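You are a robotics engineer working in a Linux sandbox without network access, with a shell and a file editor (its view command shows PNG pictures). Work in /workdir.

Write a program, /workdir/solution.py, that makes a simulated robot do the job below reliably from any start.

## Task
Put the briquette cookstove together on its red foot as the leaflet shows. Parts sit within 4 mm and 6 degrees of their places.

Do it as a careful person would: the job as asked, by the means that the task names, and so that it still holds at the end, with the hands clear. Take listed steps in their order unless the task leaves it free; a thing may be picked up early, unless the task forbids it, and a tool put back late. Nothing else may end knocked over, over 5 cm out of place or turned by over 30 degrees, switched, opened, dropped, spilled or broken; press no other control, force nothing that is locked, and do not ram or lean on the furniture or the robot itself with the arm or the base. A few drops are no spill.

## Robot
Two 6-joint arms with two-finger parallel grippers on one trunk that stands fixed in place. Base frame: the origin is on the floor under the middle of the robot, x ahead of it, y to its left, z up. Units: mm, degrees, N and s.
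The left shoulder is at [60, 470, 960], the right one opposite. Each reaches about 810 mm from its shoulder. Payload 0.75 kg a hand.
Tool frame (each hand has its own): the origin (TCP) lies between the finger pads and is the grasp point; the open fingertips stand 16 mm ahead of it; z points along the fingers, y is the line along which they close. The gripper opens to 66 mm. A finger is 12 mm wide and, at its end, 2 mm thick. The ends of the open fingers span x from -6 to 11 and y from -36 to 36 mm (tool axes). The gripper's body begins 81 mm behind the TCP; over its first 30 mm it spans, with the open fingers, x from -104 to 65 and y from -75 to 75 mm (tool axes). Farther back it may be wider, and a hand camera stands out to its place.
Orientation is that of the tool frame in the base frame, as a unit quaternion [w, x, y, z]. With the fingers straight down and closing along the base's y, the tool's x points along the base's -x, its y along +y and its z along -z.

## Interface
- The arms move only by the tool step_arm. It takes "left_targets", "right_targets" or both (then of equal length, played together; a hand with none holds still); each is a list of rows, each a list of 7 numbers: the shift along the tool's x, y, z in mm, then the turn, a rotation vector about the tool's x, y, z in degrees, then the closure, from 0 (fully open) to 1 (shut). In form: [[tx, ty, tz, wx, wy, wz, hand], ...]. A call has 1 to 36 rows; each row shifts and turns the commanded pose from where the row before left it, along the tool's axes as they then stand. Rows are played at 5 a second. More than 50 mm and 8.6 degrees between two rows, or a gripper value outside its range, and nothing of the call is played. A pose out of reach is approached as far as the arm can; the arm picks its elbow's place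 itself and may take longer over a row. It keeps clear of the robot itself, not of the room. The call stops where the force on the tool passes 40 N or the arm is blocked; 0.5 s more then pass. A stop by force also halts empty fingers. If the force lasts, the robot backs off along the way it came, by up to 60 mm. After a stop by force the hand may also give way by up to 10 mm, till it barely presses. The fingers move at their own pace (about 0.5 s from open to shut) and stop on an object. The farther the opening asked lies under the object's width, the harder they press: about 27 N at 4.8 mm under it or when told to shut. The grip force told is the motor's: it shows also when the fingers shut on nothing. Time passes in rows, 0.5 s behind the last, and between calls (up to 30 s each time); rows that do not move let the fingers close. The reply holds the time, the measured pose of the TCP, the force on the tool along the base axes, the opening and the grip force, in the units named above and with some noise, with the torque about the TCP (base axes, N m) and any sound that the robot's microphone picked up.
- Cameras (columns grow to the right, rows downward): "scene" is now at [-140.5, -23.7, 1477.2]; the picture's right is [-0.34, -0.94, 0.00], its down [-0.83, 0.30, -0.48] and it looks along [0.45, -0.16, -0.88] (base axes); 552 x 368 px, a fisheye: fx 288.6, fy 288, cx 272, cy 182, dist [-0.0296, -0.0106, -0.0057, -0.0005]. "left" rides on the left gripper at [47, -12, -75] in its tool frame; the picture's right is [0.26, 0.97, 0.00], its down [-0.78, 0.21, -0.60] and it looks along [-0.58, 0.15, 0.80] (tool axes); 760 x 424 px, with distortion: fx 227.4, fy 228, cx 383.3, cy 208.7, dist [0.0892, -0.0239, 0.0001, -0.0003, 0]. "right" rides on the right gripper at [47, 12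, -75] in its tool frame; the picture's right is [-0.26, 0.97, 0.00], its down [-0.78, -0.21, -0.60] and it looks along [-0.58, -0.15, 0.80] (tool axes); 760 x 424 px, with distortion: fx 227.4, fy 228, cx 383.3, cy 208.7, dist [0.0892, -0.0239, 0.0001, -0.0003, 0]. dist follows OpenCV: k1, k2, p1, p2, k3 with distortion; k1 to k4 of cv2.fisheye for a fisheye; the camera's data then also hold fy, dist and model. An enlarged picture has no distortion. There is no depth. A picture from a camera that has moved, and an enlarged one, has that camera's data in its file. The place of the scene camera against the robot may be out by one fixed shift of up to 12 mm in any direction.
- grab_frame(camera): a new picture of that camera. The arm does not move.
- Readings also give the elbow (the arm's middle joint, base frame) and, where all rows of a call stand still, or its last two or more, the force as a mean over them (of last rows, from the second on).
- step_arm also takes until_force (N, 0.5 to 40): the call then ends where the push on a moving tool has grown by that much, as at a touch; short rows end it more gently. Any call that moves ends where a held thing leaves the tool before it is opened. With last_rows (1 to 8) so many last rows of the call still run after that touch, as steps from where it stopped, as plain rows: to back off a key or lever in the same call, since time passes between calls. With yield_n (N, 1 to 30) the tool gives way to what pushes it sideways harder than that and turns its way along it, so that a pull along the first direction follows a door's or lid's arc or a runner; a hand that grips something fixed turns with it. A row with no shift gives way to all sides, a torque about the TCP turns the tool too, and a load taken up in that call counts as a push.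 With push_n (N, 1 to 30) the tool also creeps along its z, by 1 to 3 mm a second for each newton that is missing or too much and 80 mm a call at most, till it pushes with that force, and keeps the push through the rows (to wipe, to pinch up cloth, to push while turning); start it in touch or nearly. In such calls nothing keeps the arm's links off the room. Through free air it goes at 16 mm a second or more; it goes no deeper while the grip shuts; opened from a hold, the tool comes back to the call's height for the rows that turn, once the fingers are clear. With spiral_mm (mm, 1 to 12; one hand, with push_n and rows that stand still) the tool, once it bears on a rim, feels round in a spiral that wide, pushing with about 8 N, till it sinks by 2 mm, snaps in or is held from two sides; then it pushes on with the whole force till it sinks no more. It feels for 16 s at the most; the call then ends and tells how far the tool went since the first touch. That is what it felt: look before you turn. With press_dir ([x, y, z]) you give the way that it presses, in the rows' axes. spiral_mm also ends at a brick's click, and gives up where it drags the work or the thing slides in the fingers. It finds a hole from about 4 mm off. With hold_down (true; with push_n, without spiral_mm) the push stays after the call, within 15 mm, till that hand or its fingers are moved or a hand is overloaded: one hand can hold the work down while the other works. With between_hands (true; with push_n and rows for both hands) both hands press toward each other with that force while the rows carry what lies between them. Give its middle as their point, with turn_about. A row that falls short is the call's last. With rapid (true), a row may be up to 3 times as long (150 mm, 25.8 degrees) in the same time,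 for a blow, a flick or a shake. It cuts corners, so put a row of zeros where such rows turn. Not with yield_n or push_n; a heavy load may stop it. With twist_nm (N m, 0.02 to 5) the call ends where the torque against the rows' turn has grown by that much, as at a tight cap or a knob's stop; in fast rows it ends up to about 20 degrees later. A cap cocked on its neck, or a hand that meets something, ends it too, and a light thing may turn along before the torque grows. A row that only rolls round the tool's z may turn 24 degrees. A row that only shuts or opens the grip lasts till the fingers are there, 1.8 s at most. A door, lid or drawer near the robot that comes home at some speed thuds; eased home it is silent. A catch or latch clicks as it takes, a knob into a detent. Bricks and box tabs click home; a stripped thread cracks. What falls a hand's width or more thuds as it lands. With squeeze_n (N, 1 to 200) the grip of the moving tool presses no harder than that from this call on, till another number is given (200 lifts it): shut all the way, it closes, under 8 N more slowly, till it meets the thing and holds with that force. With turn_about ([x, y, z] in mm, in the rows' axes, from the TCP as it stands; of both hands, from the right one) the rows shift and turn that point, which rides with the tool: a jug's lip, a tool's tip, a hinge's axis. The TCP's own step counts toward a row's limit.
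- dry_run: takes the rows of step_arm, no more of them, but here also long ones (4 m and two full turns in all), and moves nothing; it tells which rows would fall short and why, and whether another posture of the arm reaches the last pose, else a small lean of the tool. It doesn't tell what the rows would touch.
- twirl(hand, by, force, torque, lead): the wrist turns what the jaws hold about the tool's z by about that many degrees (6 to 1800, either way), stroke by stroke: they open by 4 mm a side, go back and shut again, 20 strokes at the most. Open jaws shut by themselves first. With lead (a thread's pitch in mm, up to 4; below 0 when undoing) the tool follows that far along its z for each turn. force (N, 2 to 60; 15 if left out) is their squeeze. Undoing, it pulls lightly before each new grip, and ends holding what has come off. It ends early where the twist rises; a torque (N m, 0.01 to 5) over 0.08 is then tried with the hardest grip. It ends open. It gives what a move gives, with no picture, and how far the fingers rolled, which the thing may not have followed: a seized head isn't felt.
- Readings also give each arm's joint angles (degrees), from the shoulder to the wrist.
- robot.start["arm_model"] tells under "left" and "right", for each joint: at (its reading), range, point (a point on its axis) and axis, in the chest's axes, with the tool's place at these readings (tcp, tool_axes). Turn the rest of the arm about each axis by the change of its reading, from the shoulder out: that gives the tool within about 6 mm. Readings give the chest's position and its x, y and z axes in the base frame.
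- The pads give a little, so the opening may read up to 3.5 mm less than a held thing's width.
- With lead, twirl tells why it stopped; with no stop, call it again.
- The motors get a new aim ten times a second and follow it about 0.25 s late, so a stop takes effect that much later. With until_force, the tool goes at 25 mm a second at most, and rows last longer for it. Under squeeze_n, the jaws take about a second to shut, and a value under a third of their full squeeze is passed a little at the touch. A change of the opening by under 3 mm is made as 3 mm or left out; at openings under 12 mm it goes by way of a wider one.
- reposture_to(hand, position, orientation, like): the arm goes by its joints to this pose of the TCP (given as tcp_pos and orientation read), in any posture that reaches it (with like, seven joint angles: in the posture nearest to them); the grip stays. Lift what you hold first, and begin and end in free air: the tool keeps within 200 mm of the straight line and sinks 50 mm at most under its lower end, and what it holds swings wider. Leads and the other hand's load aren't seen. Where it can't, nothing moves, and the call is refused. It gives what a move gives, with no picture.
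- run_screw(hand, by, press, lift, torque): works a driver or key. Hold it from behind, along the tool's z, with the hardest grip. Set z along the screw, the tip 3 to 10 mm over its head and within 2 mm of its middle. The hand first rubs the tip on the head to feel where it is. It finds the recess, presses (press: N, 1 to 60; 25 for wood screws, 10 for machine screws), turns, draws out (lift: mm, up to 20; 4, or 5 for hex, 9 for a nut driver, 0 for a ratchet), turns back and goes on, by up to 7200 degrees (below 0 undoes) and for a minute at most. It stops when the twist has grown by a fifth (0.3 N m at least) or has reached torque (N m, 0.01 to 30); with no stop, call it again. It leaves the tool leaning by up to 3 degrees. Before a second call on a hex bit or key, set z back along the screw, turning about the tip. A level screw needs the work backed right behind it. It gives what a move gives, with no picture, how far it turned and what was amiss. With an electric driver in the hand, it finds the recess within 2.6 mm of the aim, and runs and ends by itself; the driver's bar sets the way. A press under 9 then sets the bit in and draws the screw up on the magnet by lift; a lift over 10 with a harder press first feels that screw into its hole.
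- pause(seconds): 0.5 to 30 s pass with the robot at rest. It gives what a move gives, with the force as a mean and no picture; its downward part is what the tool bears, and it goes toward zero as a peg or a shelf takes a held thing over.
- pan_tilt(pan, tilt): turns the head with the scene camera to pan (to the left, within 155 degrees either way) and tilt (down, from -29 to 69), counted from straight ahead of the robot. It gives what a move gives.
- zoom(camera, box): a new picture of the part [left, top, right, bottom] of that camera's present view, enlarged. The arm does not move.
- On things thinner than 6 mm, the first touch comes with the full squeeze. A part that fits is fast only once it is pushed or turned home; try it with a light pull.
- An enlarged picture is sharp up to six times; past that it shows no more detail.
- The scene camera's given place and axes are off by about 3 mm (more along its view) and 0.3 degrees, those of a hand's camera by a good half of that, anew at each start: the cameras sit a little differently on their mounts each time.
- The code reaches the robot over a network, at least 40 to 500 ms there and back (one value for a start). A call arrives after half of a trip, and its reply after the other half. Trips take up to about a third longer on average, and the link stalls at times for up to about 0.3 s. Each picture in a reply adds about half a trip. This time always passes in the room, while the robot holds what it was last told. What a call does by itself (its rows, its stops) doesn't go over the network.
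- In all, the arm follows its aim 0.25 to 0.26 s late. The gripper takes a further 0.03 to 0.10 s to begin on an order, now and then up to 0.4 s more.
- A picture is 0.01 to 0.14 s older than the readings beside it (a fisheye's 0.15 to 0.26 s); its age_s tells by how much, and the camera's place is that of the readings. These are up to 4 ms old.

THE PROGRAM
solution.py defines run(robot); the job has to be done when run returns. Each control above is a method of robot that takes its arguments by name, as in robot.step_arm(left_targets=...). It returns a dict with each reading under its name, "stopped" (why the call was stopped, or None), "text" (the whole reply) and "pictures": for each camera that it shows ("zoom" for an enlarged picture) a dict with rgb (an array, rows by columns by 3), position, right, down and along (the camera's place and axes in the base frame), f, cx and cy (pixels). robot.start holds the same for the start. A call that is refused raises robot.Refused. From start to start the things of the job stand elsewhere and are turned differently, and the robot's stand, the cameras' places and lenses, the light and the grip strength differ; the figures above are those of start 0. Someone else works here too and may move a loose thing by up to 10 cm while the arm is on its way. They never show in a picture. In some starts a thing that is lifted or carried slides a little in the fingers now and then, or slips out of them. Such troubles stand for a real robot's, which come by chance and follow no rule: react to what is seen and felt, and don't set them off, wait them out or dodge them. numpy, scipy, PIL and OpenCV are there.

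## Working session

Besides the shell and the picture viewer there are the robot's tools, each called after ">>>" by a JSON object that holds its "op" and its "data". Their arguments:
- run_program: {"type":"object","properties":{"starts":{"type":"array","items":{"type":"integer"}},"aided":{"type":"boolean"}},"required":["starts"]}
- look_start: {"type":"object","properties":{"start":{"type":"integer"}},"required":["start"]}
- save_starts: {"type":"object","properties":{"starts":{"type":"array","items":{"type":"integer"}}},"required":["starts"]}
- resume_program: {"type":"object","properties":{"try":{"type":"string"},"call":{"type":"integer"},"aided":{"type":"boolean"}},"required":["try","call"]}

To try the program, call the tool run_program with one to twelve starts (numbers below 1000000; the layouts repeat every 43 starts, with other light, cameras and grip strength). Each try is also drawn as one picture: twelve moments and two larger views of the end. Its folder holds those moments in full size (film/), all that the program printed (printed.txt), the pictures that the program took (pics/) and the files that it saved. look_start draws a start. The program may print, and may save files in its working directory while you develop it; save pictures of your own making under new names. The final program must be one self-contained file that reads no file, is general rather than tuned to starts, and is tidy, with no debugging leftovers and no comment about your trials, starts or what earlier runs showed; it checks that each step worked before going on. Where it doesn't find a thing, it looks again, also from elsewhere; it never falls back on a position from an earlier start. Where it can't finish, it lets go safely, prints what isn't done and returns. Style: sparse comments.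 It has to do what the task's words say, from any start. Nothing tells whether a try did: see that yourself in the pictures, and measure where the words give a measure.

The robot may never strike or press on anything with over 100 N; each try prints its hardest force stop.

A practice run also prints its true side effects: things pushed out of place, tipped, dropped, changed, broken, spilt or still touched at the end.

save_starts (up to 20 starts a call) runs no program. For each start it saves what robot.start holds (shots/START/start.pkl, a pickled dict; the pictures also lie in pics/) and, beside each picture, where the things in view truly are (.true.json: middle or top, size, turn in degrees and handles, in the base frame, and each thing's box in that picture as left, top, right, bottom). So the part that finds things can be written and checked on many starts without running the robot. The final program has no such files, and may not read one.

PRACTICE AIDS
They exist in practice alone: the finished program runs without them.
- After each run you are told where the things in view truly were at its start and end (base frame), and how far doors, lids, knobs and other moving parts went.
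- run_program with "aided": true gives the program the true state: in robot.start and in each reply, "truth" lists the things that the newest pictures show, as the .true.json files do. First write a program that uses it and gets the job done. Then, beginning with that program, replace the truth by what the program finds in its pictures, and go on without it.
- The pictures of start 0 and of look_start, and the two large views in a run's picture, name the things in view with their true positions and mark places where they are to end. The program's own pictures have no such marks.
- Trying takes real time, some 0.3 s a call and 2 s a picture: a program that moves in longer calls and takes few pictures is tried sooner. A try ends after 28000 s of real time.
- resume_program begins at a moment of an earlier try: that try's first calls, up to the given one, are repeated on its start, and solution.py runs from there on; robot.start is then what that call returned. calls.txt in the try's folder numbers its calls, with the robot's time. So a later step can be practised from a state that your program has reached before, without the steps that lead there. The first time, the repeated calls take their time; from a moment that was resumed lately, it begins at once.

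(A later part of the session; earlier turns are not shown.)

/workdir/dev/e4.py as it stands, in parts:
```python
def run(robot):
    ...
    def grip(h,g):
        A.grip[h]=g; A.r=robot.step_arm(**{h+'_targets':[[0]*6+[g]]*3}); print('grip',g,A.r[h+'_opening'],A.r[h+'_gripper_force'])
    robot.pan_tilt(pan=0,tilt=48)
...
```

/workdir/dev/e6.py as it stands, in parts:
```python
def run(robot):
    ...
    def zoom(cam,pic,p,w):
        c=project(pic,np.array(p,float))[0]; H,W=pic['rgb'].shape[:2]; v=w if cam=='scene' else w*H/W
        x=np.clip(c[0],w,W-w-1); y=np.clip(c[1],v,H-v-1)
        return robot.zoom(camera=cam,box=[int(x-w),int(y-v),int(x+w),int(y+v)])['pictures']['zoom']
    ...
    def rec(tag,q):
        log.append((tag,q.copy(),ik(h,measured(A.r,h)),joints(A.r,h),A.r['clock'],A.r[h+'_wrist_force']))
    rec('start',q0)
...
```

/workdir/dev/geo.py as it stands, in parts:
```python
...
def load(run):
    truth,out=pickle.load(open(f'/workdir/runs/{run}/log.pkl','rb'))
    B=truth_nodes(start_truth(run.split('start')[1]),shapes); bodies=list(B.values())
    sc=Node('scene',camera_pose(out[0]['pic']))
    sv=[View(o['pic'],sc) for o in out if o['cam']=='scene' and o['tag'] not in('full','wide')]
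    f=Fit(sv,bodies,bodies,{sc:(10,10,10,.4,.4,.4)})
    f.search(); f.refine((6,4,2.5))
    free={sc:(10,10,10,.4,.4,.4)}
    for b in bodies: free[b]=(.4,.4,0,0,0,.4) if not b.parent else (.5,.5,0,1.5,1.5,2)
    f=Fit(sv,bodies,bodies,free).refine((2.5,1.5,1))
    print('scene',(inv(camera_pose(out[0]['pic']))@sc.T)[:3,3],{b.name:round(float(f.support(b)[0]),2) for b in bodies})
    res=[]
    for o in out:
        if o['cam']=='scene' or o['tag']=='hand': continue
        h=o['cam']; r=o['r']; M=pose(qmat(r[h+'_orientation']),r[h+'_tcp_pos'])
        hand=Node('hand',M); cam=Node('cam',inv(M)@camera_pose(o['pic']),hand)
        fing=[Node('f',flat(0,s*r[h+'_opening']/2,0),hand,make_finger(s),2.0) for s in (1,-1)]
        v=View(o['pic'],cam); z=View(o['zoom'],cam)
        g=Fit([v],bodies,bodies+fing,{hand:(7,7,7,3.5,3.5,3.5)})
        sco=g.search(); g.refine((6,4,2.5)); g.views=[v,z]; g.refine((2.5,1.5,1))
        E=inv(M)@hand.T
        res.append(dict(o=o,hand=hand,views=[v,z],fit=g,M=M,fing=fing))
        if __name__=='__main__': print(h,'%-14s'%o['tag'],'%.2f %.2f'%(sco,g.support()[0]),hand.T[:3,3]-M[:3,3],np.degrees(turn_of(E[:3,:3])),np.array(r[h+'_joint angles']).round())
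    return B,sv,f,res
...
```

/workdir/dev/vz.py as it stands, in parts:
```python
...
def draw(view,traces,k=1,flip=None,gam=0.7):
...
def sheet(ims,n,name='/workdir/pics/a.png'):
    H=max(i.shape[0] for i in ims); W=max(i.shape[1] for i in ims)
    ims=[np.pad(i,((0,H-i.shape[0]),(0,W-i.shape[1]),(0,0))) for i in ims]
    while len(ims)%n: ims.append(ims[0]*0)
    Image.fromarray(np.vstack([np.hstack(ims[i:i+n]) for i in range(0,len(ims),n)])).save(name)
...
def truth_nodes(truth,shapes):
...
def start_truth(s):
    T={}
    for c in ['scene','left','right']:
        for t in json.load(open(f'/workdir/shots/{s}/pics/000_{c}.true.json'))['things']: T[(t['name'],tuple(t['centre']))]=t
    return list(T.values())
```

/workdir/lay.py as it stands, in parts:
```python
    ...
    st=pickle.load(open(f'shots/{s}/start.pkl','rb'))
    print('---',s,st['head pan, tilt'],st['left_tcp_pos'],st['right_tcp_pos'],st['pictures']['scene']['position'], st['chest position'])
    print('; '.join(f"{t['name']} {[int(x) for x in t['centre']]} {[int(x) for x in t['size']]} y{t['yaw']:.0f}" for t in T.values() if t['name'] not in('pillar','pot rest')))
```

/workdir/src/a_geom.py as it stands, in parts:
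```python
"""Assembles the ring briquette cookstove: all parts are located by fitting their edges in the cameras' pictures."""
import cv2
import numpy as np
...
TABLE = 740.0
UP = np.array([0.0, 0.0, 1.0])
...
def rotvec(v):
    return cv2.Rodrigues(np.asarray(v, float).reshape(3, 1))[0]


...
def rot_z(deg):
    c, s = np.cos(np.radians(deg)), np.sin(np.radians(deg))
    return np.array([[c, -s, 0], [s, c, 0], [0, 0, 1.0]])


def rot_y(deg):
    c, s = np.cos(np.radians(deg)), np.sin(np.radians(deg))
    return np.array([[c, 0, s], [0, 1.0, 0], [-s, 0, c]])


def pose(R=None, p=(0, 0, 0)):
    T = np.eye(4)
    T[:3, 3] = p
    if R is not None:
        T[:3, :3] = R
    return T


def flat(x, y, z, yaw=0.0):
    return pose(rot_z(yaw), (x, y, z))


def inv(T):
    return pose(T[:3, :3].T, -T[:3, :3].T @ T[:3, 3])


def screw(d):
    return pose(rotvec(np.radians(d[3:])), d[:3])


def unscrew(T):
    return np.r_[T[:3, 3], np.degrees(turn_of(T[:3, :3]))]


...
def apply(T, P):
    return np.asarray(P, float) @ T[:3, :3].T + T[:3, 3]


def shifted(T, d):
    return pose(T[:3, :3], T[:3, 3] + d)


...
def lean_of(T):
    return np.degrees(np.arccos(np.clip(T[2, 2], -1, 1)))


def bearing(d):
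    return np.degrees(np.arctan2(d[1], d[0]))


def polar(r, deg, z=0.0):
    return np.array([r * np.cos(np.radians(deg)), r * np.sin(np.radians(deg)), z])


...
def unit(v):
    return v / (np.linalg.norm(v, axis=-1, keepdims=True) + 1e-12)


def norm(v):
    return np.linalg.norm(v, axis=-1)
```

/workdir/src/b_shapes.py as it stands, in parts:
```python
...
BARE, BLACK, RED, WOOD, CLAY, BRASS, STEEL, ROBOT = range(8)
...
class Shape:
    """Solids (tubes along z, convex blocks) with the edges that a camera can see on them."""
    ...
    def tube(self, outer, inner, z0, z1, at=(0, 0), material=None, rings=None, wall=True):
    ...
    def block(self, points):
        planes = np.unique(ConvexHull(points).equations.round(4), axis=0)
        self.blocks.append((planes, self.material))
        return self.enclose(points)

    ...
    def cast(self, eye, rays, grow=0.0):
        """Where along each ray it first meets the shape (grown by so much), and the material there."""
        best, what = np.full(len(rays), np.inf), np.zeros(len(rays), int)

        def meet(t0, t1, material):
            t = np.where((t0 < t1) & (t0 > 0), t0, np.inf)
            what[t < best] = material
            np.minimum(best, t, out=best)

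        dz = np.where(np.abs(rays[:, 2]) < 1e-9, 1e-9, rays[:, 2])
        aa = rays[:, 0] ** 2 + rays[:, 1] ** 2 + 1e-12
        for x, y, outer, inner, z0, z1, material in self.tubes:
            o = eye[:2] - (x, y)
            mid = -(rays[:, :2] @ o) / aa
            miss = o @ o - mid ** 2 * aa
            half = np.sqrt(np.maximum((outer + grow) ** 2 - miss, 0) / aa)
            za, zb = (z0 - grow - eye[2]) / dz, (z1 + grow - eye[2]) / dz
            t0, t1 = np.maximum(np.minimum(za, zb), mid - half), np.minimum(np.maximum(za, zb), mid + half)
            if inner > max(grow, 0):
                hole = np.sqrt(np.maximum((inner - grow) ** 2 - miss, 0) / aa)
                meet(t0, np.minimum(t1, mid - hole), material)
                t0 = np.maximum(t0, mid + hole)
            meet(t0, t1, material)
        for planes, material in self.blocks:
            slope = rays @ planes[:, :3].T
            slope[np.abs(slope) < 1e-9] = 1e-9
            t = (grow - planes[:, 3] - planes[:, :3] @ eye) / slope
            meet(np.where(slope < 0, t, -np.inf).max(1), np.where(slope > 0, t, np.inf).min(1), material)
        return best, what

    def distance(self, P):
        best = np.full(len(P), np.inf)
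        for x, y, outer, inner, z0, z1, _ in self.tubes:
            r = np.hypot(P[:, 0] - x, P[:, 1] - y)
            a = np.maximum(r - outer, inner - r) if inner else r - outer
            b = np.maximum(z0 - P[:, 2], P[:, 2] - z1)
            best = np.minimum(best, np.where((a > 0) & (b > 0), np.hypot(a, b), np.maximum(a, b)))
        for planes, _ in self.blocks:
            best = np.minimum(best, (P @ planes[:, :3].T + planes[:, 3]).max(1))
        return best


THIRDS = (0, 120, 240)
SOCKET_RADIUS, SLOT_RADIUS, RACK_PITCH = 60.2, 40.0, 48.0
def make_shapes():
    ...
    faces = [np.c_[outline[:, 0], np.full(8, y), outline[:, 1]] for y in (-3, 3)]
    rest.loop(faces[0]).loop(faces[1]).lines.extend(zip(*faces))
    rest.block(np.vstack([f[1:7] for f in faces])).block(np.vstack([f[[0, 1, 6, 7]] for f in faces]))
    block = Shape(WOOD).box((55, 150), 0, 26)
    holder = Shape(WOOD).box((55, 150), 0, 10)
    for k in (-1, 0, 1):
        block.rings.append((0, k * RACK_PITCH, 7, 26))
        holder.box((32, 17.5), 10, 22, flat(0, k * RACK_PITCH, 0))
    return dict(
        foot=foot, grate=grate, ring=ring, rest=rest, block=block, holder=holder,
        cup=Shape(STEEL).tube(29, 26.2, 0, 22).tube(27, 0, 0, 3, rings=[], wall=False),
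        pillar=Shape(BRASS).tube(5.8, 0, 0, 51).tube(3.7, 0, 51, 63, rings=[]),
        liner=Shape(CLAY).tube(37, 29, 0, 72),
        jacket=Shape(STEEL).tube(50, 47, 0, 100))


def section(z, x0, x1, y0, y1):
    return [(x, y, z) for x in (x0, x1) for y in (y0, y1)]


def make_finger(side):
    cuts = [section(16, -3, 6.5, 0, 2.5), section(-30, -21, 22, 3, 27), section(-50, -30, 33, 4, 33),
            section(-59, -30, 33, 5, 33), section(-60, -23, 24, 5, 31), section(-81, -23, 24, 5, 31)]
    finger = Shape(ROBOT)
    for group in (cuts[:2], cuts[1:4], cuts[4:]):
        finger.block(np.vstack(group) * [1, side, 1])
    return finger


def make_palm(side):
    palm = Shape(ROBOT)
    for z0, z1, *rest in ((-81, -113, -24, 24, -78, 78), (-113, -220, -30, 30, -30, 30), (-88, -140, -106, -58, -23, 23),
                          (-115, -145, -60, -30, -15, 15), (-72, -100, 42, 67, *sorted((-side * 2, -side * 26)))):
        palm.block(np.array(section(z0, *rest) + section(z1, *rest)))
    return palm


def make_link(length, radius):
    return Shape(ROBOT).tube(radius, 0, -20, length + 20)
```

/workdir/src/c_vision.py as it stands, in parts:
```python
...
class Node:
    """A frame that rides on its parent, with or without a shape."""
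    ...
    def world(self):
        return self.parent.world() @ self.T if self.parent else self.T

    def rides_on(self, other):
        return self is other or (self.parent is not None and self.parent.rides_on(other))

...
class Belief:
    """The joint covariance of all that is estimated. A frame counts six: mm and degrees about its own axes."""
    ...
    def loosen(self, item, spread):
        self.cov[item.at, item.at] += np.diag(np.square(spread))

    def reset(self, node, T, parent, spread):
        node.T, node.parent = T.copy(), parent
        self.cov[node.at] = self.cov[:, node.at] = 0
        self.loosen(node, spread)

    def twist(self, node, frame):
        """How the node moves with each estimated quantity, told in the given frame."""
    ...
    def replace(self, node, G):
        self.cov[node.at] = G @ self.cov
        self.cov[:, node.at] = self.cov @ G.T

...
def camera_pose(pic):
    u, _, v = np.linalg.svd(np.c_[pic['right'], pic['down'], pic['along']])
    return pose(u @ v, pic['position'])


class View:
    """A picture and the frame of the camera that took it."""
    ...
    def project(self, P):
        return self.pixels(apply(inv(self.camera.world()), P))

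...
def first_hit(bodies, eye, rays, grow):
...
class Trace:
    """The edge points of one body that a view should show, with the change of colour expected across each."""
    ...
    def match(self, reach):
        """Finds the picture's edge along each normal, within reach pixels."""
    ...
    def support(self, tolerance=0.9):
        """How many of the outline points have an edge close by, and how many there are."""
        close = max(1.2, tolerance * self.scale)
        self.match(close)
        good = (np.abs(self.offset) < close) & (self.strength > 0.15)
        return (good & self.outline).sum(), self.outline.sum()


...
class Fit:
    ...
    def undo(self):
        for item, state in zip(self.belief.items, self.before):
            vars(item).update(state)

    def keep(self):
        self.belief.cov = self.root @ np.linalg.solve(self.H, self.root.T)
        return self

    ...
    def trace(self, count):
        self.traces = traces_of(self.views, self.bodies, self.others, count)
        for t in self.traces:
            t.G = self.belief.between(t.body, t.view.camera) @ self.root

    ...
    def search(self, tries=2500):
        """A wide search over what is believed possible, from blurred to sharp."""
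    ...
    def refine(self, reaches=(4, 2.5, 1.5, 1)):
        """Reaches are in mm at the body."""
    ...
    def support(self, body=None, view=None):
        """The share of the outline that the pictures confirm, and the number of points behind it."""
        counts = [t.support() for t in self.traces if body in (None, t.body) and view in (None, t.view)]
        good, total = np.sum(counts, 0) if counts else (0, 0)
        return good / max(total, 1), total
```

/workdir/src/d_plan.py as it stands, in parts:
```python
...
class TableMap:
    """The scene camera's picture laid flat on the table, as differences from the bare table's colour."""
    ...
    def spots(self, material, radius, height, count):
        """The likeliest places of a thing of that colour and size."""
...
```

```bash
cd /workdir && cat > dev/rg.py <<'E'
exec(open('/workdir/dev/vz.py').read())
shapes=make_shapes(); ims=[]
for run in ('008_start4','008_start8','008_start12'):
    truth,out=pickle.load(open(f'runs/{run}/log.pkl','rb')); B=truth_nodes(start_truth(run.split('start')[1]),shapes)
    o=[o for o in out if o['cam']=='scene' and o['tag']=='top ring'][0]
    bel=Belief(); cam=bel.add(Node('scene',camera_pose(o['pic'])),(8,8,8,.3,.3,.3)); b=bel.add(B['ring'],(0,0,0,0,0,1)); v=View(o['pic'],cam)
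    f=Fit(bel,[v],[b],[b]).search().refine(); c=v.project(b.T[:3,3]+[0,0,12]).astype(int)
    im=draw(v,f.traces,2,gam=.5); ims.append(im[2*c[1]-280:2*c[1]+280,2*c[0]-300:2*c[0]+300])
    T0=b.T.copy(); sc=[]
    for yaw in range(-60,60,5):
        b.T=T0@flat(0,0,0,yaw); f.trace(260); t=f.traces[0]; t.match(1.5); m=t.edge>=len(b.shape.rings); sc.append((t.strength*(abs(t.offset)<1.5))[m].mean())
    print(np.array(sc))
    b.T=T0
    o=[o for o in out if o['cam']=='right' and o['tag']=='top ring'][0]
    bel=Belief(); cam=bel.add(Node('scene',camera_pose(o['pic'])),(7,7,7,3,3,3)); b=bel.add(B['ring'],(0,0,0,0,0,0)); v=View(o['pic'],cam)
    f=Fit(bel,[v],[b],[b]).search().refine(); v=View(o['zoom'],cam); f.views=[v]; f.refine(); ims.append(draw(v,f.traces,1,gam=.5))
sheet(ims[::2]+ims[1::2],3)
E
python dev/rg.py
```

```text
[0.14 0.13 0.15 0.14 0.13 0.14 0.15 0.19 0.25 0.34 0.28 0.42 0.81 0.49 0.36 0.32 0.25 0.25 0.19 0.19 0.13 0.14 0.12 0.13]
[0.14 0.12 0.12 0.14 0.14 0.14 0.17 0.19 0.24 0.32 0.35 0.46 0.84 0.48 0.39 0.32 0.27 0.26 0.2  0.18 0.16 0.17 0.15 0.14]
[0.09 0.09 0.11 0.1  0.11 0.17 0.2  0.2  0.24 0.28 0.24 0.39 0.83 0.35 0.23 0.29 0.24 0.18 0.15 0.16 0.14 0.12 0.11 0.11]
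```

View /workdir/pics/a.png

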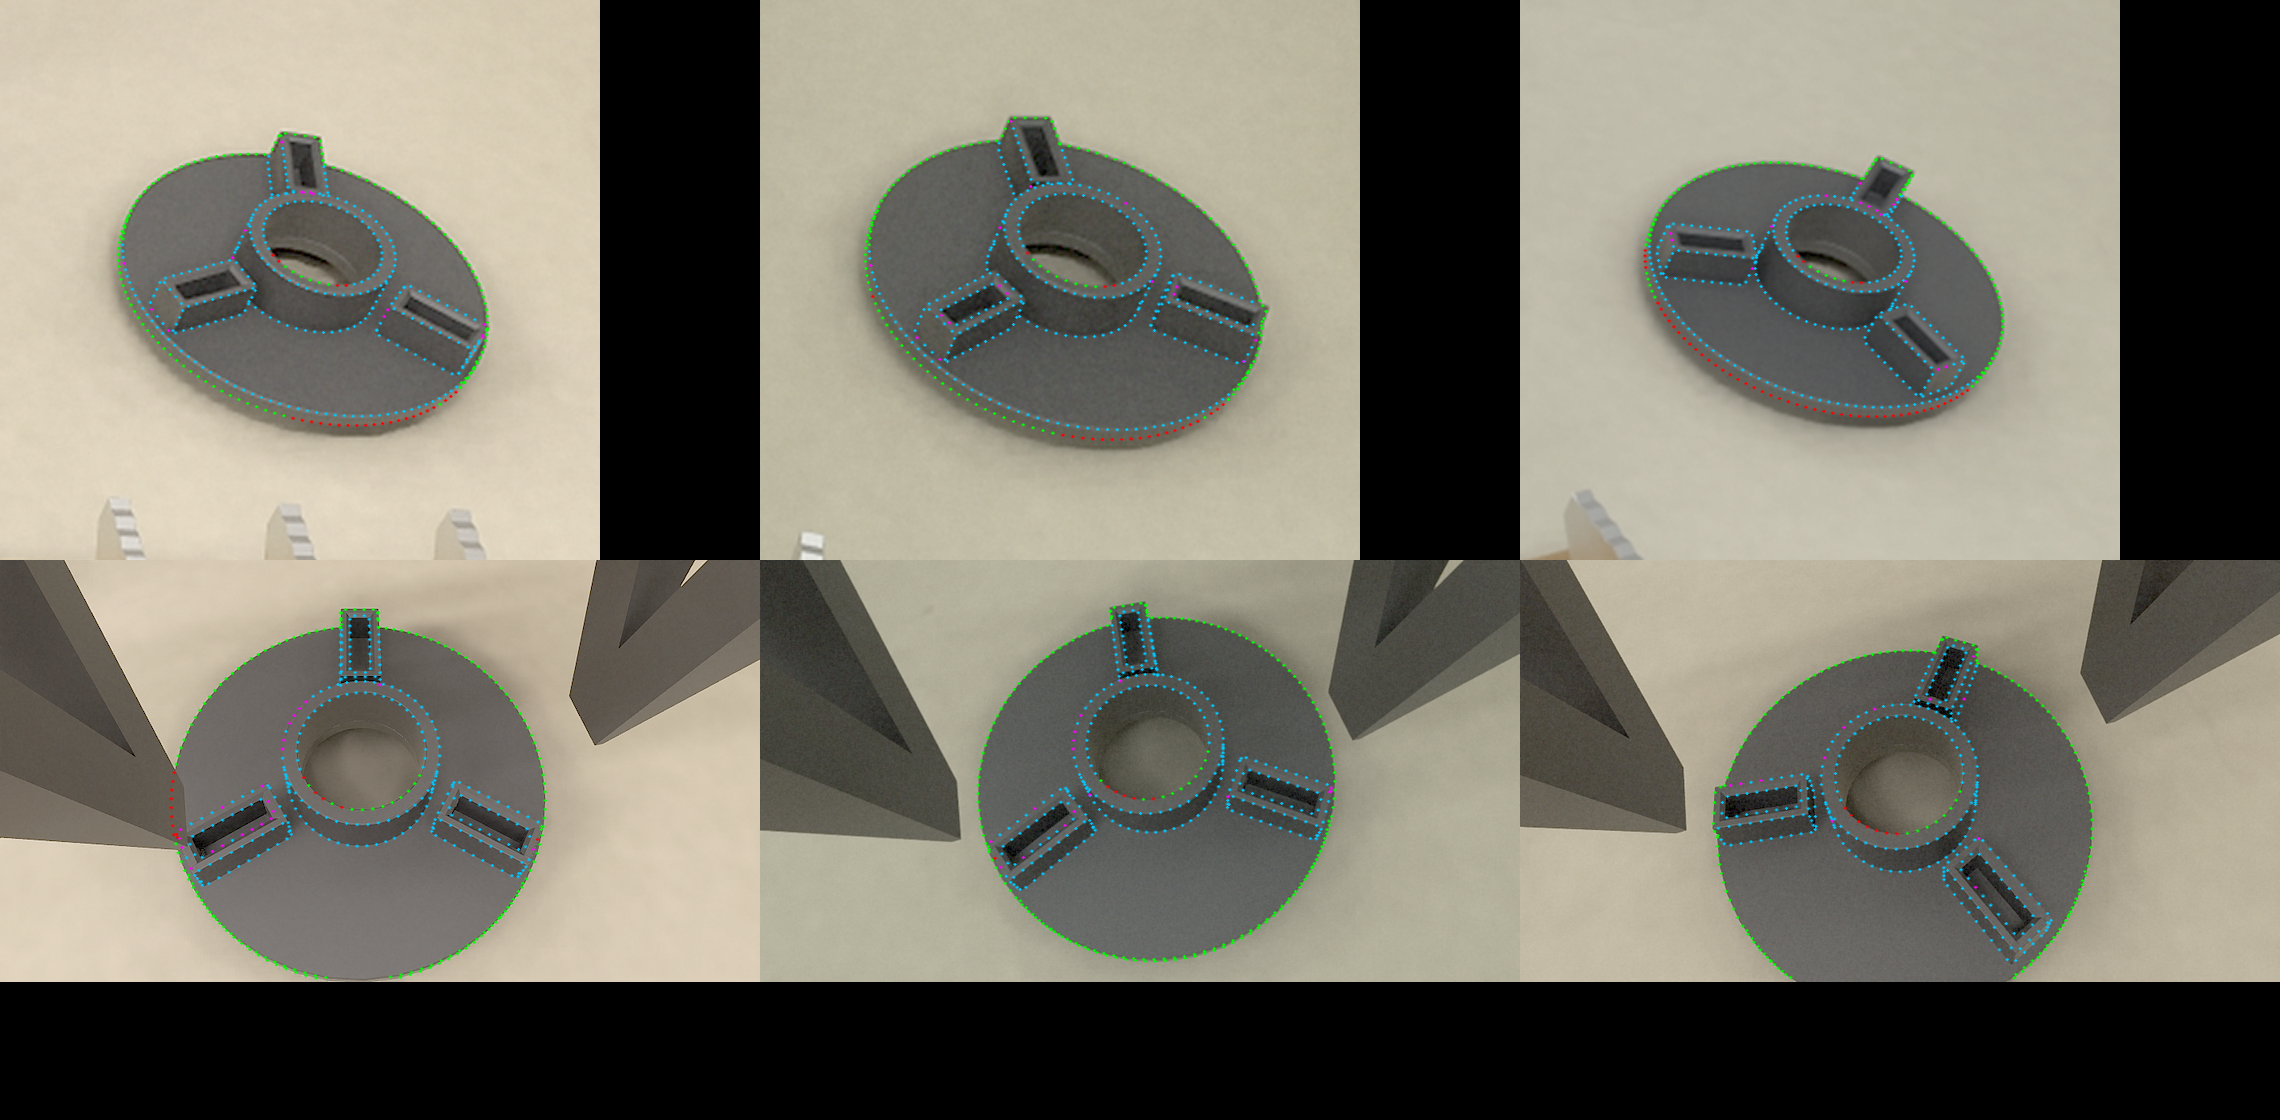

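```bash
cd /workdir && git init -q 2>/dev/null; mv src/d_plan.py src/d_table.py; python - <<'E'
s=open('/workdir/src/b_shapes.py').read()
s=s.replace('''        return best


THIRDS''','''        return best

    def skin(self, gap):
        """Points spread over the surface."""
        axes = [np.arange(a - gap / 4, b + gap, gap) for a, b in zip(self.corners.min(0), self.corners.max(0))]
        P = np.stack(np.meshgrid(*axes), -1).reshape(-1, 3)
        P = P[np.abs(self.distance(P)) < 0.6 * gap]
        for _ in range(3):
            d = self.distance(P)
            P = P - d[:, None] * unit(np.stack([self.distance(P + 0.01 * e) - d for e in np.eye(3)], 1))
        return P


THIRDS''')
a=s.index('def make_finger')
s=s[:a]+'''def make_finger(side):
    cuts = [section(16, -3, 6.5, 0, 2.5), section(-30, -21, 22, 3, 27), section(-50, -30, 33, 4, 33),
            section(-59, -30, 33, 5, 33), section(-60, -23, 24, 5, 31), section(-81, -23, 24, 5, 31)]
    tip, stem = (np.vstack(group) * [1, side, 1] for group in (cuts[:2], cuts[1:4]))
    finger = Shape(ROBOT).block(tip).block(stem).block(np.vstack(cuts[4:]) * [1, side, 1])
    finger.points = np.vstack([tip, Shape(ROBOT).block(tip).skin(4), Shape(ROBOT).block(stem).skin(9)])
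    return finger


def make_palm(side):
    palm = Shape(ROBOT)
    for z0, z1, *rest in ((-81, -113, -24, 24, -78, 78), (-113, -220, -30, 30, -30, 30), (-88, -140, -106, -58, -23, 23),
                          (-115, -145, -60, -30, -15, 15), (-72, -100, 42, 67, *sorted((-side * 2, -side * 26)))):
        palm.block(np.array(section(z0, *rest) + section(z1, *rest)))
    palm.points = np.vstack([palm.corners, palm.skin(16)])
    return palm


def make_link(length, radius):
    link = Shape(ROBOT).tube(radius, 0, -20, length + 20)
    link.points = link.skin(30)
    return link
'''
s=s.replace("    return dict(\n        foot=foot","    shapes = dict(\n        foot=foot").replace('''tube(50, 47, 0, 100))
''','''tube(50, 47, 0, 100))
    for shape in shapes.values():
        shape.points = shape.skin(np.clip(shape.radius / 9, 4, 8))
    return shapes
''')
open('/workdir/src/b_shapes.py','w').write(s)
E
cat > src/e_arm.py <<'E'


# ---------------------------------------------------------------- the arms

class Trouble(Exception):
    """A step that did not work out."""


UPPER, FORE, WRIST, BEND = 305.9, 300.0, 199.8, 11.23
LOWEST, HIGHEST = np.array([-170, -100, 24, -165, 14, -168]), np.array([170, 68, 170, 165, 120, 168])
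PLAY = np.array([0.16, 0.95, 0.3, 0.12, 0.12, 0.1])
OPEN = 66.0


def tool(p, heading, tilt):
    """Fingers down, closing level, and leant by tilt so that they point towards the heading."""
    return pose(rot_z(heading) @ rot_y(180 - tilt), p)


class Arm:
    """One arm. Its joint offsets and the shift of its base are learnt from what its camera sees."""

    def __init__(self, robot, belief, side):
        start = robot.start
        self.robot, self.belief, self.side, self.name = robot, belief, side, 'left' if side > 0 else 'right'
        self.shoulder = np.add(start['chest position'], (60, 470 * side, 0))
        self.error = np.zeros(9)
        belief.add(self, (1.3, 0.5, 0.5, 3.5, 2.5, 2, 7, 5, 2))
        self.commanded = self.pose_in(start)
        self.q = self.inverse(self.commanded)
        self.hand = belief.add(Node('hand', self.commanded), (0.6, 0.6, 0.6, 0.2, 0.2, 0.2))
        G = belief.twist(self.hand, self.hand.T)
        G[:, self.at] = self.sensitivity(self.q)
        belief.replace(self.hand, G)
        self.mount = inv(self.commanded) @ camera_pose(start['pictures'][self.name])
        self.camera = belief.add(Node(self.name, self.mount, self.hand), (1.3, 1.3, 1.8, 0.25, 0.25, 0.25))
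        self.shapes = make_finger(1), make_finger(-1), make_palm(side), make_link(FORE, 38), make_link(UPPER, 38)
        self.lag, self.heading = np.array([0, -0.7, 0.1, 0, -0.1, 0]), np.zeros(6)
        self.opening = self.asked = start[self.name + '_opening']
        self.held = None

    def nudge(self, d):
        self.error = self.error + d

    def pose_in(self, reply):
        w, x, y, z = reply[self.name + '_orientation']
        return pose(Rotation.from_quat([x, y, z, w]).as_matrix(), reply[self.name + '_tcp_pos'])

    def frames(self, q):
        upper = pose(rot_z(q[0]) @ rot_y(q[1] + BEND), self.shoulder)
        fore = pose(rot_z(q[0]) @ rot_y(q[1] + q[2]), apply(upper, UPPER * UP))
        R = fore[:3, :3] @ rot_z(q[3]) @ rot_y(q[4]) @ rot_z(q[5])
        return pose(R, apply(fore, FORE * UP) + WRIST * R[:, 2]), fore, upper

    def inverse(self, T):
        d = T[:3, 3] - WRIST * T[:3, 2] - self.shoulder
        span = norm(d)
        if not 20 < span < UPPER + FORE:
            return None
        rise = np.degrees(np.arctan2(norm(d[:2]), d[2]))
        upper = rise - np.degrees(np.arccos((UPPER ** 2 + span ** 2 - FORE ** 2) / (2 * UPPER * span)))
        fore = rise + np.degrees(np.arccos((FORE ** 2 + span ** 2 - UPPER ** 2) / (2 * FORE * span)))
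        M = (rot_z(bearing(d)) @ rot_y(fore)).T @ T[:3, :3]
        return np.array([bearing(d), upper - BEND, fore - upper + BEND, bearing(M[:, 2]), lean_of(M), bearing((-M[2, 0], M[2, 1]))])

    def model(self, q):
        return shifted(self.frames(q + self.error[:6])[0], self.error[6:])

    def sensitivity(self, q):
        back = inv(self.model(q))
        turns = [unscrew(back @ self.model(q + 0.1 * e)) * 10 for e in np.eye(6)]
        return np.c_[np.transpose(turns), np.vstack([back[:3, :3], np.zeros((3, 3))])]

    def joints_for(self, T):
        """The joint readings at which the hand is truly at T, or None."""
        residual = inv(self.model(self.q)) @ self.hand.T
        q = self.inverse(shifted(T @ inv(residual), -self.error[6:]))
        if q is not None:
            q = q - self.error[:6]
            if ((q > LOWEST) & (q < HIGHEST)).all():
                return q

    def strain(self, T):
        """How awkward the posture for T is: little when easy, infinite when out of reach."""
        q = self.joints_for(T)
        if q is None:
            return np.inf
        over = np.maximum([(52 - q[2]) / 14, (38 - q[4]) / 12, (abs(q[3]) - 50) / 40, (abs(q[5]) - 110) / 30, (q[2] - 150) / 10], 0)
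        return (over ** 2).sum() + (q[5] / 200) ** 2

    def bodies(self, T=None, opening=None):
        """The arm's own solids, as it is or as it would be at T."""
        q = self.q if T is None else self.joints_for(T)
        return self.bodies_at(q, self.hand if T is None else Node('hand', T), self.opening if opening is None else opening)

    def bodies_at(self, q, hand, opening):
        _, fore, upper = self.frames(q)
        fingers = [Node('finger', flat(0, s * opening / 2, 0), hand, shape, 2.0) for s, shape in zip((1, -1), self.shapes)]
        return fingers + [Node('palm', parent=hand, shape=self.shapes[2], margin=8.0),
                          Node('link', fore, None, self.shapes[3], 12.0), Node('link', upper, None, self.shapes[4], 12.0)]

    def follow(self, reading):
        """Carries the hand's estimated pose over to a new reading."""
        q = self.inverse(reading)
        if q is None:
            raise Trouble('the %s arm is at full stretch' % self.name)
        old, new = self.model(self.q), self.model(q)
        step = unscrew(inv(old) @ new)
        way = norm(step[:3]) + 3 * norm(step[3:])
        kept = np.exp(-way / 200)
        G = kept * self.belief.twist(self.hand, self.hand.T)
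        G[:, self.at] = self.sensitivity(q) - kept * self.sensitivity(self.q)
        self.belief.replace(self.hand, G)
        self.belief.loosen(self.hand, np.repeat([0.8, 0.25], 3) * np.sqrt(1 - kept ** 2 + 0.03 * min(way, 2)))
        self.hand.T, self.q = new @ screw(kept * unscrew(inv(old) @ self.hand.T)), q

    def take(self, reply):
        self.follow(self.pose_in(reply))
        self.opening = reply[self.name + '_opening']
        self.force = np.array(reply[self.name + '_wrist_force'])
        if 'commanded pose is now the measured' in reply['text']:
            self.commanded = self.pose_in(reply)

    def send(self, rows, **options):
        closure = 1 - self.asked / OPEN
        for i in range(0, len(rows), 36):
            batch = [[*map(float, row), closure] for row in rows[i:i + 36]]
            reply = self.robot.step_arm(**{self.name + '_targets': batch}, **options)
            self.take(reply)
            if reply['stopped']:
                self.commanded = self.pose_in(reply)
                return reply['stopped']

    def rows_to(self, T):
        step = unscrew(inv(self.commanded) @ T)
        n = int(max(norm(step[:3]) / 48, norm(step[3:]) / 8.4)) + 1
        self.commanded = T
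        return [np.r_[rotvec(np.radians(step[3:]) * i / n).T @ step[:3], step[3:]] / n for i in range(n)]

    def play(self, way, pace=30.0, free=True, **options):
        """Moves through the joint readings of way, pace mm a row, with each joint's friction led by its play."""
        rows, q = [], self.q
        for goal in way:
            length = norm(self.model(goal)[:3, 3] - self.model(q)[:3, 3])
            n = int(max(length, 7 * np.abs(goal - q).max()) / pace) + 1
            self.heading = np.clip(self.heading + (goal - q) / 0.06, -1, 1)
            for point in np.linspace(q, goal, n + 1)[1:]:
                rows += self.rows_to(self.frames(point + self.lag + PLAY * self.heading)[0])
            q = goal
        stopped = self.send(rows + [np.zeros(6)], **options)
        if free and not stopped:
            self.lag = self.lag + 0.8 * np.clip(q - self.q, -1.5, 1.5)
        return stopped

    def straight(self, T, pace=12.0, **options):
        start = self.hand.T
        step = unscrew(inv(start) @ T)
        n = int(norm(step[:3]) / 15) + 1
        way = [self.joints_for(start @ screw(step * (i + 1) / n)) for i in range(n)]
        if any(q is None for q in way):
            raise Trouble('out of the %s arm\'s reach' % self.name)
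        return self.play(way, pace, **options)

    def miss(self, T, point=(0, 0, 0)):
        return apply(self.hand.T, point) - apply(T, point)

    def settle(self, T, tolerance, point=(0, 0, 0), tries=4):
        """Goes to T, and again until that point of the hand is within tolerance across and twice that in height."""
        for _ in range(tries):
            if self.straight(T):
                raise Trouble('the %s hand met something' % self.name)
            if norm(self.miss(T, point) * (1, 1, 0.5)) < tolerance:
                return

    def fingers(self, opening):
        self.asked = min(opening, OPEN)
        self.send([np.zeros(6)] * 3)
E
cat > src/f_bench.py <<'E'


# ---------------------------------------------------------------- the workbench: seeing and travelling

# Of each loose thing: the radius and height of its blot in the table map, and the turn after which it looks the same.
LOOSE = dict(foot=(78, 12, 120), grate=(52, 10, 120), ring=(54, 14, 120), block=(42, 20, 180), holder=(42, 12, 180),
             liner=(42, 36, 0), jacket=(56, 50, 0), cup=(30, 11, 0))
RACKS = dict(block=('pillar', 6), holder=('rest', 10))
SEEN = 0.55


def clearance(movers, obstacles, table=True):
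    """The least gap between two sets of bodies, beyond their margins."""
    gap = 80.0
    placed = [(o, o.world()) for o in obstacles]
    centres = np.array([apply(W, o.shape.centre) for o, W in placed]).reshape(-1, 3)
    radii = np.array([o.shape.radius + o.margin for o in obstacles])
    for body in movers:
        W = body.world()
        P = apply(W, body.shape.points)
        if table:
            gap = min(gap, P[:, 2].min() - TABLE - body.margin)
        for i in np.flatnonzero(norm(centres - apply(W, body.shape.centre)) - radii - body.shape.radius - body.margin < gap):
            near = P[norm(P - centres[i]) < radii[i] + gap + body.margin]
            if len(near):
                other, frame = placed[i]
                gap = min(gap, other.shape.distance(apply(inv(frame), near)).min() - body.margin - other.margin)
    return gap


class Bench:
    def __init__(self, robot):
        self.robot, self.belief, self.shapes = robot, Belief(), make_shapes()
        self.left, self.right = self.arms = [Arm(robot, self.belief, side) for side in (1, -1)]
        self.things, self.parts, self.lenses = {}, [], dict(robot.start['pictures'])
        self.leaflet = Node('leaflet', flat(900, 0, TABLE), None, Shape(BARE).box((250, 900), 0, 290))
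        self.scene = None

    def other(self, arm):
        return self.arms[arm is self.left]

    def add(self, name, T=np.eye(4), parent=None, spread=(0,) * 6):
        return self.belief.add(Node(name, T, parent, self.shapes[name]), spread)

    def group(self, node):
        return [p for p in self.parts if p.rides_on(node)]

    def solids(self):
        return self.parts + self.left.bodies() + self.right.bodies()

    # ------------------------------------------------------------ pictures

    def snap(self, camera, points=None):
        """A new picture, enlarged round the points if there are any."""
        if points is None:
            pic = self.robot.grab_frame(camera=camera.name)['pictures'][camera.name]
        else:
            lens = View(self.lenses[camera.name], camera)
            uv = np.clip(lens.project(points), 0, lens.size - 1)
            frame = np.array([1.0, 1.0]) if camera is self.scene else lens.size / lens.size[1]
            half = frame * np.clip((np.ptp(uv, axis=0) / 2 / frame).max() + 6, 36, lens.size[1] / 2 - 2)
            middle = np.clip((uv.min(0) + uv.max(0)) / 2, half, lens.size - 1 - half)
            box = [int(v) for v in (*(middle - half), *(middle + half))]
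            pic = self.robot.zoom(camera=camera.name, box=box)['pictures']['zoom']
        for arm in self.arms:
            if camera is arm.camera:
                arm.follow(camera_pose(pic) @ inv(arm.mount))
        return View(pic, camera)

    def extent(self, bodies, margin=0.0):
        P = np.vstack([apply(b.world(), b.shape.corners) for b in bodies])
        return np.vstack([P + margin * s * e for e in np.eye(3) for s in (1, -1)])

    def doubt(self, body, camera):
        spread = self.belief.spread(body, camera)
        return norm(spread[:3]) + np.radians(norm(spread[3:])) * body.shape.radius

    def fit(self, views, focus):
        fit = Fit(self.belief, views, self.parts, self.solids())
        doubt = max(self.doubt(body, view.camera) for body in focus for view in views)
        if doubt > 4:
            fit.search().refine((5,))
        return fit.refine((2.5, 1.5, 1))

    def confirms(self, fit, body):
        share, count = fit.support(body)
        return share > SEEN and count >= 12

    def look(self, cameras, focus, points=None):
        """Fits all that the cameras see, and tells whether the bodies in focus are where they are believed to be."""
        for part in self.parts:
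            if part.parent is None:
                self.belief.loosen(part, (0.1, 0.1, 0, 0, 0, 0.1))
        points = self.extent(focus, 15) if points is None else points
        views = [self.snap(c, None if self.doubt(focus[0], c) > 12 else points) for c in cameras]
        fit = self.fit(views, focus)
        found = all(self.confirms(fit, body) for body in focus)
        fit.keep() if found else fit.undo()
        return found

    # ------------------------------------------------------------ the survey

    def survey(self):
        """With the arms out of the way, finds every loose thing that is not where it was last seen."""
        for arm in self.arms:
            self.park(arm)
        if self.scene is None:
            self.robot.pan_tilt(pan=0, tilt=48)
            self.robot.pause(seconds=0.5)
            self.lenses['scene'] = self.robot.grab_frame(camera='scene')['pictures']['scene']
            self.scene = self.belief.add(Node('scene', camera_pose(self.lenses['scene'])), (6, 6, 6, 0.3, 0.3, 0.3))
            for name in LOOSE:
                self.things[name] = self.add(name)
            self.racked = {name: [self.add(kind, flat(0, k * RACK_PITCH, z), self.things[name], (0.5, 0.5, 0, 1.2, 1.2, 1.5))
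                                  for k in (-1, 0, 1)] for name, (kind, z) in RACKS.items()}
        self.map = TableMap(self.snap(self.scene))
        views = [self.snap(self.scene, [(x, y + dy, TABLE) for x in (330, 760) for dy in (-250, 250)]) for y in (380, 0, -380)]
        fit = Fit(self.belief, views, self.parts, self.solids()).refine((1.5,))
        lost = [t for t in self.things.values() if t not in self.parts or t.parent is None and not self.confirms(fit, t)]
        fit.undo()
        self.parts = [p for p in self.parts if not any(p.rides_on(t) for t in lost)]
        return [thing.name for thing in lost if not self.find(thing, views)]

    def find(self, thing, views):
        radius, height, period = LOOSE[thing.name]
        group = [n for n in self.belief.items if isinstance(n, Node) and n.shape and n.rides_on(thing)]
        solids, guesses = self.solids() + group, []
        for spot in self.map.spots(thing.shape.material, radius, height, 8):
            if any(p.parent is None and norm(p.T[:2, 3] - spot) < 40 for p in self.parts):
                continue
            view = min(views, key=lambda v: norm(v.project(np.r_[spot, TABLE]) - v.size / 2))
            for yaw in range(0, period or 1, 30):
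                self.belief.reset(thing, flat(*spot, TABLE, yaw), None, (22, 22, 0, 0, 0, 10 if period else 0))
                fit = Fit(self.belief, [view], group, solids).search(1200).refine((5, 2.5, 1.5))
                share, count = fit.support()
                guesses.append((share * min(count / 60, 1), thing.T))
                fit.undo()
            if max(share for share, _ in guesses) > 0.75:
                break
        for _, T in sorted(guesses, key=lambda g: -g[0])[:3]:
            self.belief.reset(thing, T, None, (4, 4, 0, 0, 0, 3 if period else 0))
            view = self.snap(self.scene, self.extent(group, 15))
            if period == 120:
                fit = Fit(self.belief, [view], group, solids).refine((4, 2))
                T = thing.T
                fit.undo()
                thing.T = max((T @ flat(0, 0, 0, yaw) for yaw in range(-60, 60, 3)), key=lambda T: self.detail(view, thing, T))
            fit = Fit(self.belief, [view], group, solids).refine()
            if self.confirms(fit, thing):
                fit.keep()
                self.parts += group
                return True
            fit.undo()
        return False

    def detail(self, view, body, T):
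        """How much of a body's edges, inner ones too, the view shows if it stands at T."""
        body = Node(body.name, T, None, body.shape)
        trace = Trace(view, body, self.solids() + [body])
        trace.match(1.5)
        return (trace.strength * (np.abs(trace.offset) < 1.5)).mean()

    # ------------------------------------------------------------ travelling

    def obstacles(self, arm):
        return [p for p in self.parts if not p.rides_on(arm.hand)] + [self.leaflet] + self.other(arm).bodies()

    def room(self, arm, q, obstacles):
        hand = Node('hand', arm.model(q))
        load = [Node(p.name, p.T, hand, p.shape) for p in self.group(arm.hand)]
        return clearance(arm.bodies_at(q, hand, max(arm.opening, arm.asked)) + load, obstacles)

    def raised(self, arm, T, height):
        """Joints for T lifted to that height, drawn in and stood upright as far as the reach needs."""
        T = shifted(T, UP * max(height - T[2, 3], 0))
        inward = unit((arm.shoulder - T[:3, 3]) * (1, 1, 0))
        for pull in range(0, 300, 15):
            for upright in (0, 10, 20):
                q = arm.joints_for(shifted(T @ pose(rot_y(upright)), pull * inward))
                if q is not None:
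                    return q
        return arm.q

    def travel(self, arm, T):
        """Goes to T by the lowest way that keeps well clear of everything."""
        goal = arm.joints_for(T)
        if goal is None:
            raise Trouble('out of the %s arm\'s reach' % arm.name)
        if self.room(arm, goal, self.other(arm).bodies()) < min(15, self.room(arm, goal, [])):
            self.park(self.other(arm))
        obstacles = self.obstacles(arm)
        wanted = 18 + 1.5 * norm(self.belief.spread(arm.hand, self.scene)[:3]) if self.scene else 18
        ends = [(arm.model(q)[:3, 3], self.room(arm, q, obstacles)) for q in (arm.q, goal)]
        ways = []
        for height in min(arm.hand.T[2, 3], T[2, 3]) + np.array([0, 30, 60, 90, 120, 160, 200, 250, 300]):
            way = [arm.q, self.raised(arm, arm.hand.T, height), self.raised(arm, T, height), goal]
            shortfall = 0
            for a, b in zip(way, way[1:]):
                for q in np.linspace(a, b, int(np.abs(b - a).max() / 2.5) + 2)[1:]:
                    p = arm.model(q)[:3, 3]
                    needed = min(wanted, *(gap + 0.2 * norm((p - end)[:2]) - 2 for end, gap in ends))
                    shortfall = max(shortfall, needed - self.room(arm, q, obstacles))
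            ways.append((shortfall, way))
            if shortfall <= 0:
                break
        shortfall, way = min(ways, key=lambda w: w[0])
        if shortfall > 10:
            raise Trouble('no clear way for the %s hand' % arm.name)
        if arm.play([b for a, b in zip(way, way[1:]) if np.abs(b - a).max() > 0.3] or [goal]):
            raise Trouble('the %s hand met something on its way' % arm.name)

    def park(self, arm):
        T = tool((280, 590 * arm.side, 1030), 28 * arm.side, 0)
        if norm(arm.miss(T)) > 30:
            self.travel(arm, T)

    def watch(self, arm, target, ghosts, eye):
        """Posts the idle hand where its camera sees the target points past the ghosts, from another side than eye."""
        middle = target.mean(0)
        solids = [p for p in self.parts if not p.rides_on(self.other(arm).hand)] + ghosts
        posts = []
        for turn, distance, elevation, sight in product(range(-60, 61, 15), (220, 270, 330), (20, 30, 42), (42, 54)):
            heading = bearing(middle - arm.shoulder) + turn
            camera = middle + distance * polar(-np.cos(np.radians(elevation)), heading, np.sin(np.radians(elevation)))
            T = tool(camera, heading, 90 - elevation - sight) @ pose(p=-arm.mount[:3, 3])
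            cost = 0.5 * arm.strain(T) + distance / 200 + elevation / 40 + 1.5 * (unit(camera - middle) @ unit(eye - middle)) ** 2
            posts.append((cost + 0.5 * min(norm(arm.miss(T)) / 60, 1), T, camera))
        best = (np.inf, None)
        for cost, T, camera in sorted(posts, key=lambda p: p[0]):
            if cost >= best[0]:
                break
            hidden = first_hit(solids, camera, unit(target - camera), -0.5)[0] < norm(target - camera) - 25
            cost += 4 * hidden.mean()
            if cost < best[0] and clearance(arm.bodies(T, OPEN), solids + [self.leaflet]) > 28:
                best = (cost, T)
        if best[1] is None:
            self.park(arm)
            return self.scene
        if norm(arm.miss(best[1])) > 20:
            self.travel(arm, best[1])
        if arm.asked < OPEN:
            arm.fingers(OPEN)
        return arm.camera
E
sed -i 's/^import cv2$/from itertools import product\n\nimport cv2/' src/a_geom.py
python - <<'E'
import json,numpy as np
for s in range(30):
    T={}
    for c in ['scene','left','right']:
        for t in json.load(open(f'/workdir/shots/{s}/pics/000_{c}.true.json'))['things']: T[t['name']]=t
    f=lambda n:'%s(%d,%d)'%(n.split()[-1][:4],*T[n]['centre'][:2]) if n in T else n+'?'
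    p=np.array(T['stove foot']['centre'][:2])
    print(s,'L%d R%d'%(np.hypot(*(p-[60,470])),np.hypot(*(p-[60,-470]))),*[f(n) for n in('stove foot','ash cup','pillar block','grate','clay liner','stove jacket','top ring','slotted holder')])
E
```

```text
0 L684 R686 foot(559,2) cup(411,-43) bloc(395,349) grat(614,197) line(622,340) jack(521,-171) ring(581,-454) hold(375,-249)
1 L612 R581 foot(428,-20) cup(632,-67) bloc(370,246) grat(513,180) line(538,374) jack(563,-244) ring(585,-451) hold(342,-290)
2 L680 R654 foot(534,-18) cup(385,-19) bloc(392,299) grat(559,210) line(411,478) jack(547,-185) ring(658,-403) hold(393,-268)
3 L635 R717 foot(545,59) cup(289,39) bloc(367,428) grat(503,291) line(506,435) jack(472,-160) ring(493,-437) hold(354,-175)
4 L765 R497 foot(464,-180) cup(627,-168) bloc(405,238) grat(612,95) line(437,-3) jack(664,-298) ring(540,-465) hold(401,-412)
5 L759 R656 foot(586,-78) cup(428,93) bloc(448,226) grat(620,169) line(621,348) jack(413,-57) ring(653,-398) hold(443,-289)
6 L756 R575 foot(523,-128) cup(350,-8) bloc(376,278) grat(565,98) line(508,349) jack(640,-373) ring(384,-570) hold(353,-340)
7 L591 R543 foot(378,-29) cup(536,-107) bloc(311,190) grat(483,194) line(646,247) jack(467,-283) ring(493,-464) hold(335,-362)
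8 L688 R497 foot(414,-121) cup(562,10) bloc(343,173) grat(499,180) line(525,380) jack(587,-176) ring(506,-390) hold(355,-321)
9 L763 R633 foot(572,-97) cup(322,-265) bloc(338,122) grat(524,174) line(516,365) jack(408,-147) ring(438,-568) hold(466,-338)
10 L643 R565 foot(439,-50) cup(631,-72) bloc(377,272) grat(561,174) line(627,339) jack(527,-228) ring(531,-411) hold(393,-274)
11 L707 R600 foot(512,-74) cup(371,-82) bloc(378,201) grat(552,96) line(589,253) jack(600,-300) ring(447,-578) hold(462,-307)
12 L739 R647 foot(568,-68) cup(386,-53) bloc(407,260) grat(542,165) line(395,61) jack(636,-277) ring(587,-482) hold(432,-319)
13 L681 R652 foot(533,-20) cup(343,-61) bloc(347,324) grat(530,151) line(494,333) jack(630,-215) ring(678,-411) hold(321,-319)
14 L672 R504 foot(408,-105) cup(595,243) bloc(352,279) grat(565,81) line(464,349) jack(584,-221) ring(430,-557) hold(420,-344)
15 L634 R694 foot(529,42) cup(406,226) bloc(398,424) grat(558,282) line(516,437) jack(580,-150) ring(659,-332) hold(395,-153)
16 L665 R695 foot(552,22) cup(435,238) bloc(422,375) grat(634,237) line(599,392) jack(636,-196) ring(726,-405) hold(466,-240)
17 L703 R618 foot(523,-60) cup(382,165) bloc(383,305) grat(645,169) line(502,191) jack(449,-502) ring(671,-457) hold(377,-293)
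18 L799 R705 foot(645,-75) cup(463,-130) bloc(428,187) grat(656,171) line(570,359) jack(470,15) ring(649,-362) hold(504,-419)
19 L639 R648 foot(500,6) cup(352,-43) bloc(331,296) grat(529,202) line(658,369) jack(511,-188) ring(525,-345) hold(366,-317)
20 L755 R600 foot(542,-112) cup(388,-127) bloc(525,287) grat(429,79) line(582,123) jack(664,-318) ring(700,-485) hold(509,-315)
21 L516 R605 foot(365,53) cup(505,-27) bloc(380,278) grat(576,171) line(404,450) jack(542,-190) ring(425,-389) hold(363,-170)
22 L719 R654 foot(560,-48) cup(528,140) bloc(446,324) grat(683,154) line(598,400) jack(652,-246) ring(600,-435) hold(492,-266)
23 L665 R654 foot(523,-8) cup(361,-26) bloc(413,269) grat(568,190) line(574,332) jack(548,-235) ring(657,-392) hold(361,-279)
24 L783 R553 foot(521,-164) cup(383,20) bloc(428,179) grat(590,31) line(560,198) jack(556,-354) ring(694,-529) hold(399,-409)
25 L659 R471 foot(368,-113) cup(388,489) bloc(386,311) grat(528,226) line(402,55) jack(377,-511) ring(546,-329) hold(340,-308)
26 L790 R679 foot(621,-87) cup(439,15) bloc(473,201) grat(678,135) line(631,356) jack(532,-261) ring(612,-425) hold(408,-281)
27 L746 R686 foot(600,-46) cup(445,458) bloc(435,233) grat(605,186) line(593,374) jack(712,-263) ring(609,-427) hold(446,-353)
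28 L643 R572 foot(445,-46) cup(482,346) bloc(350,230) grat(585,178) line(588,365) jack(528,-231) ring(490,-384) hold(362,-354)
29 L701 R550 foot(468,-101) cup(396,-285) bloc(336,181) grat(527,126) line(654,281) jack(579,-297) ring(581,-484) hold(387,-419)
```

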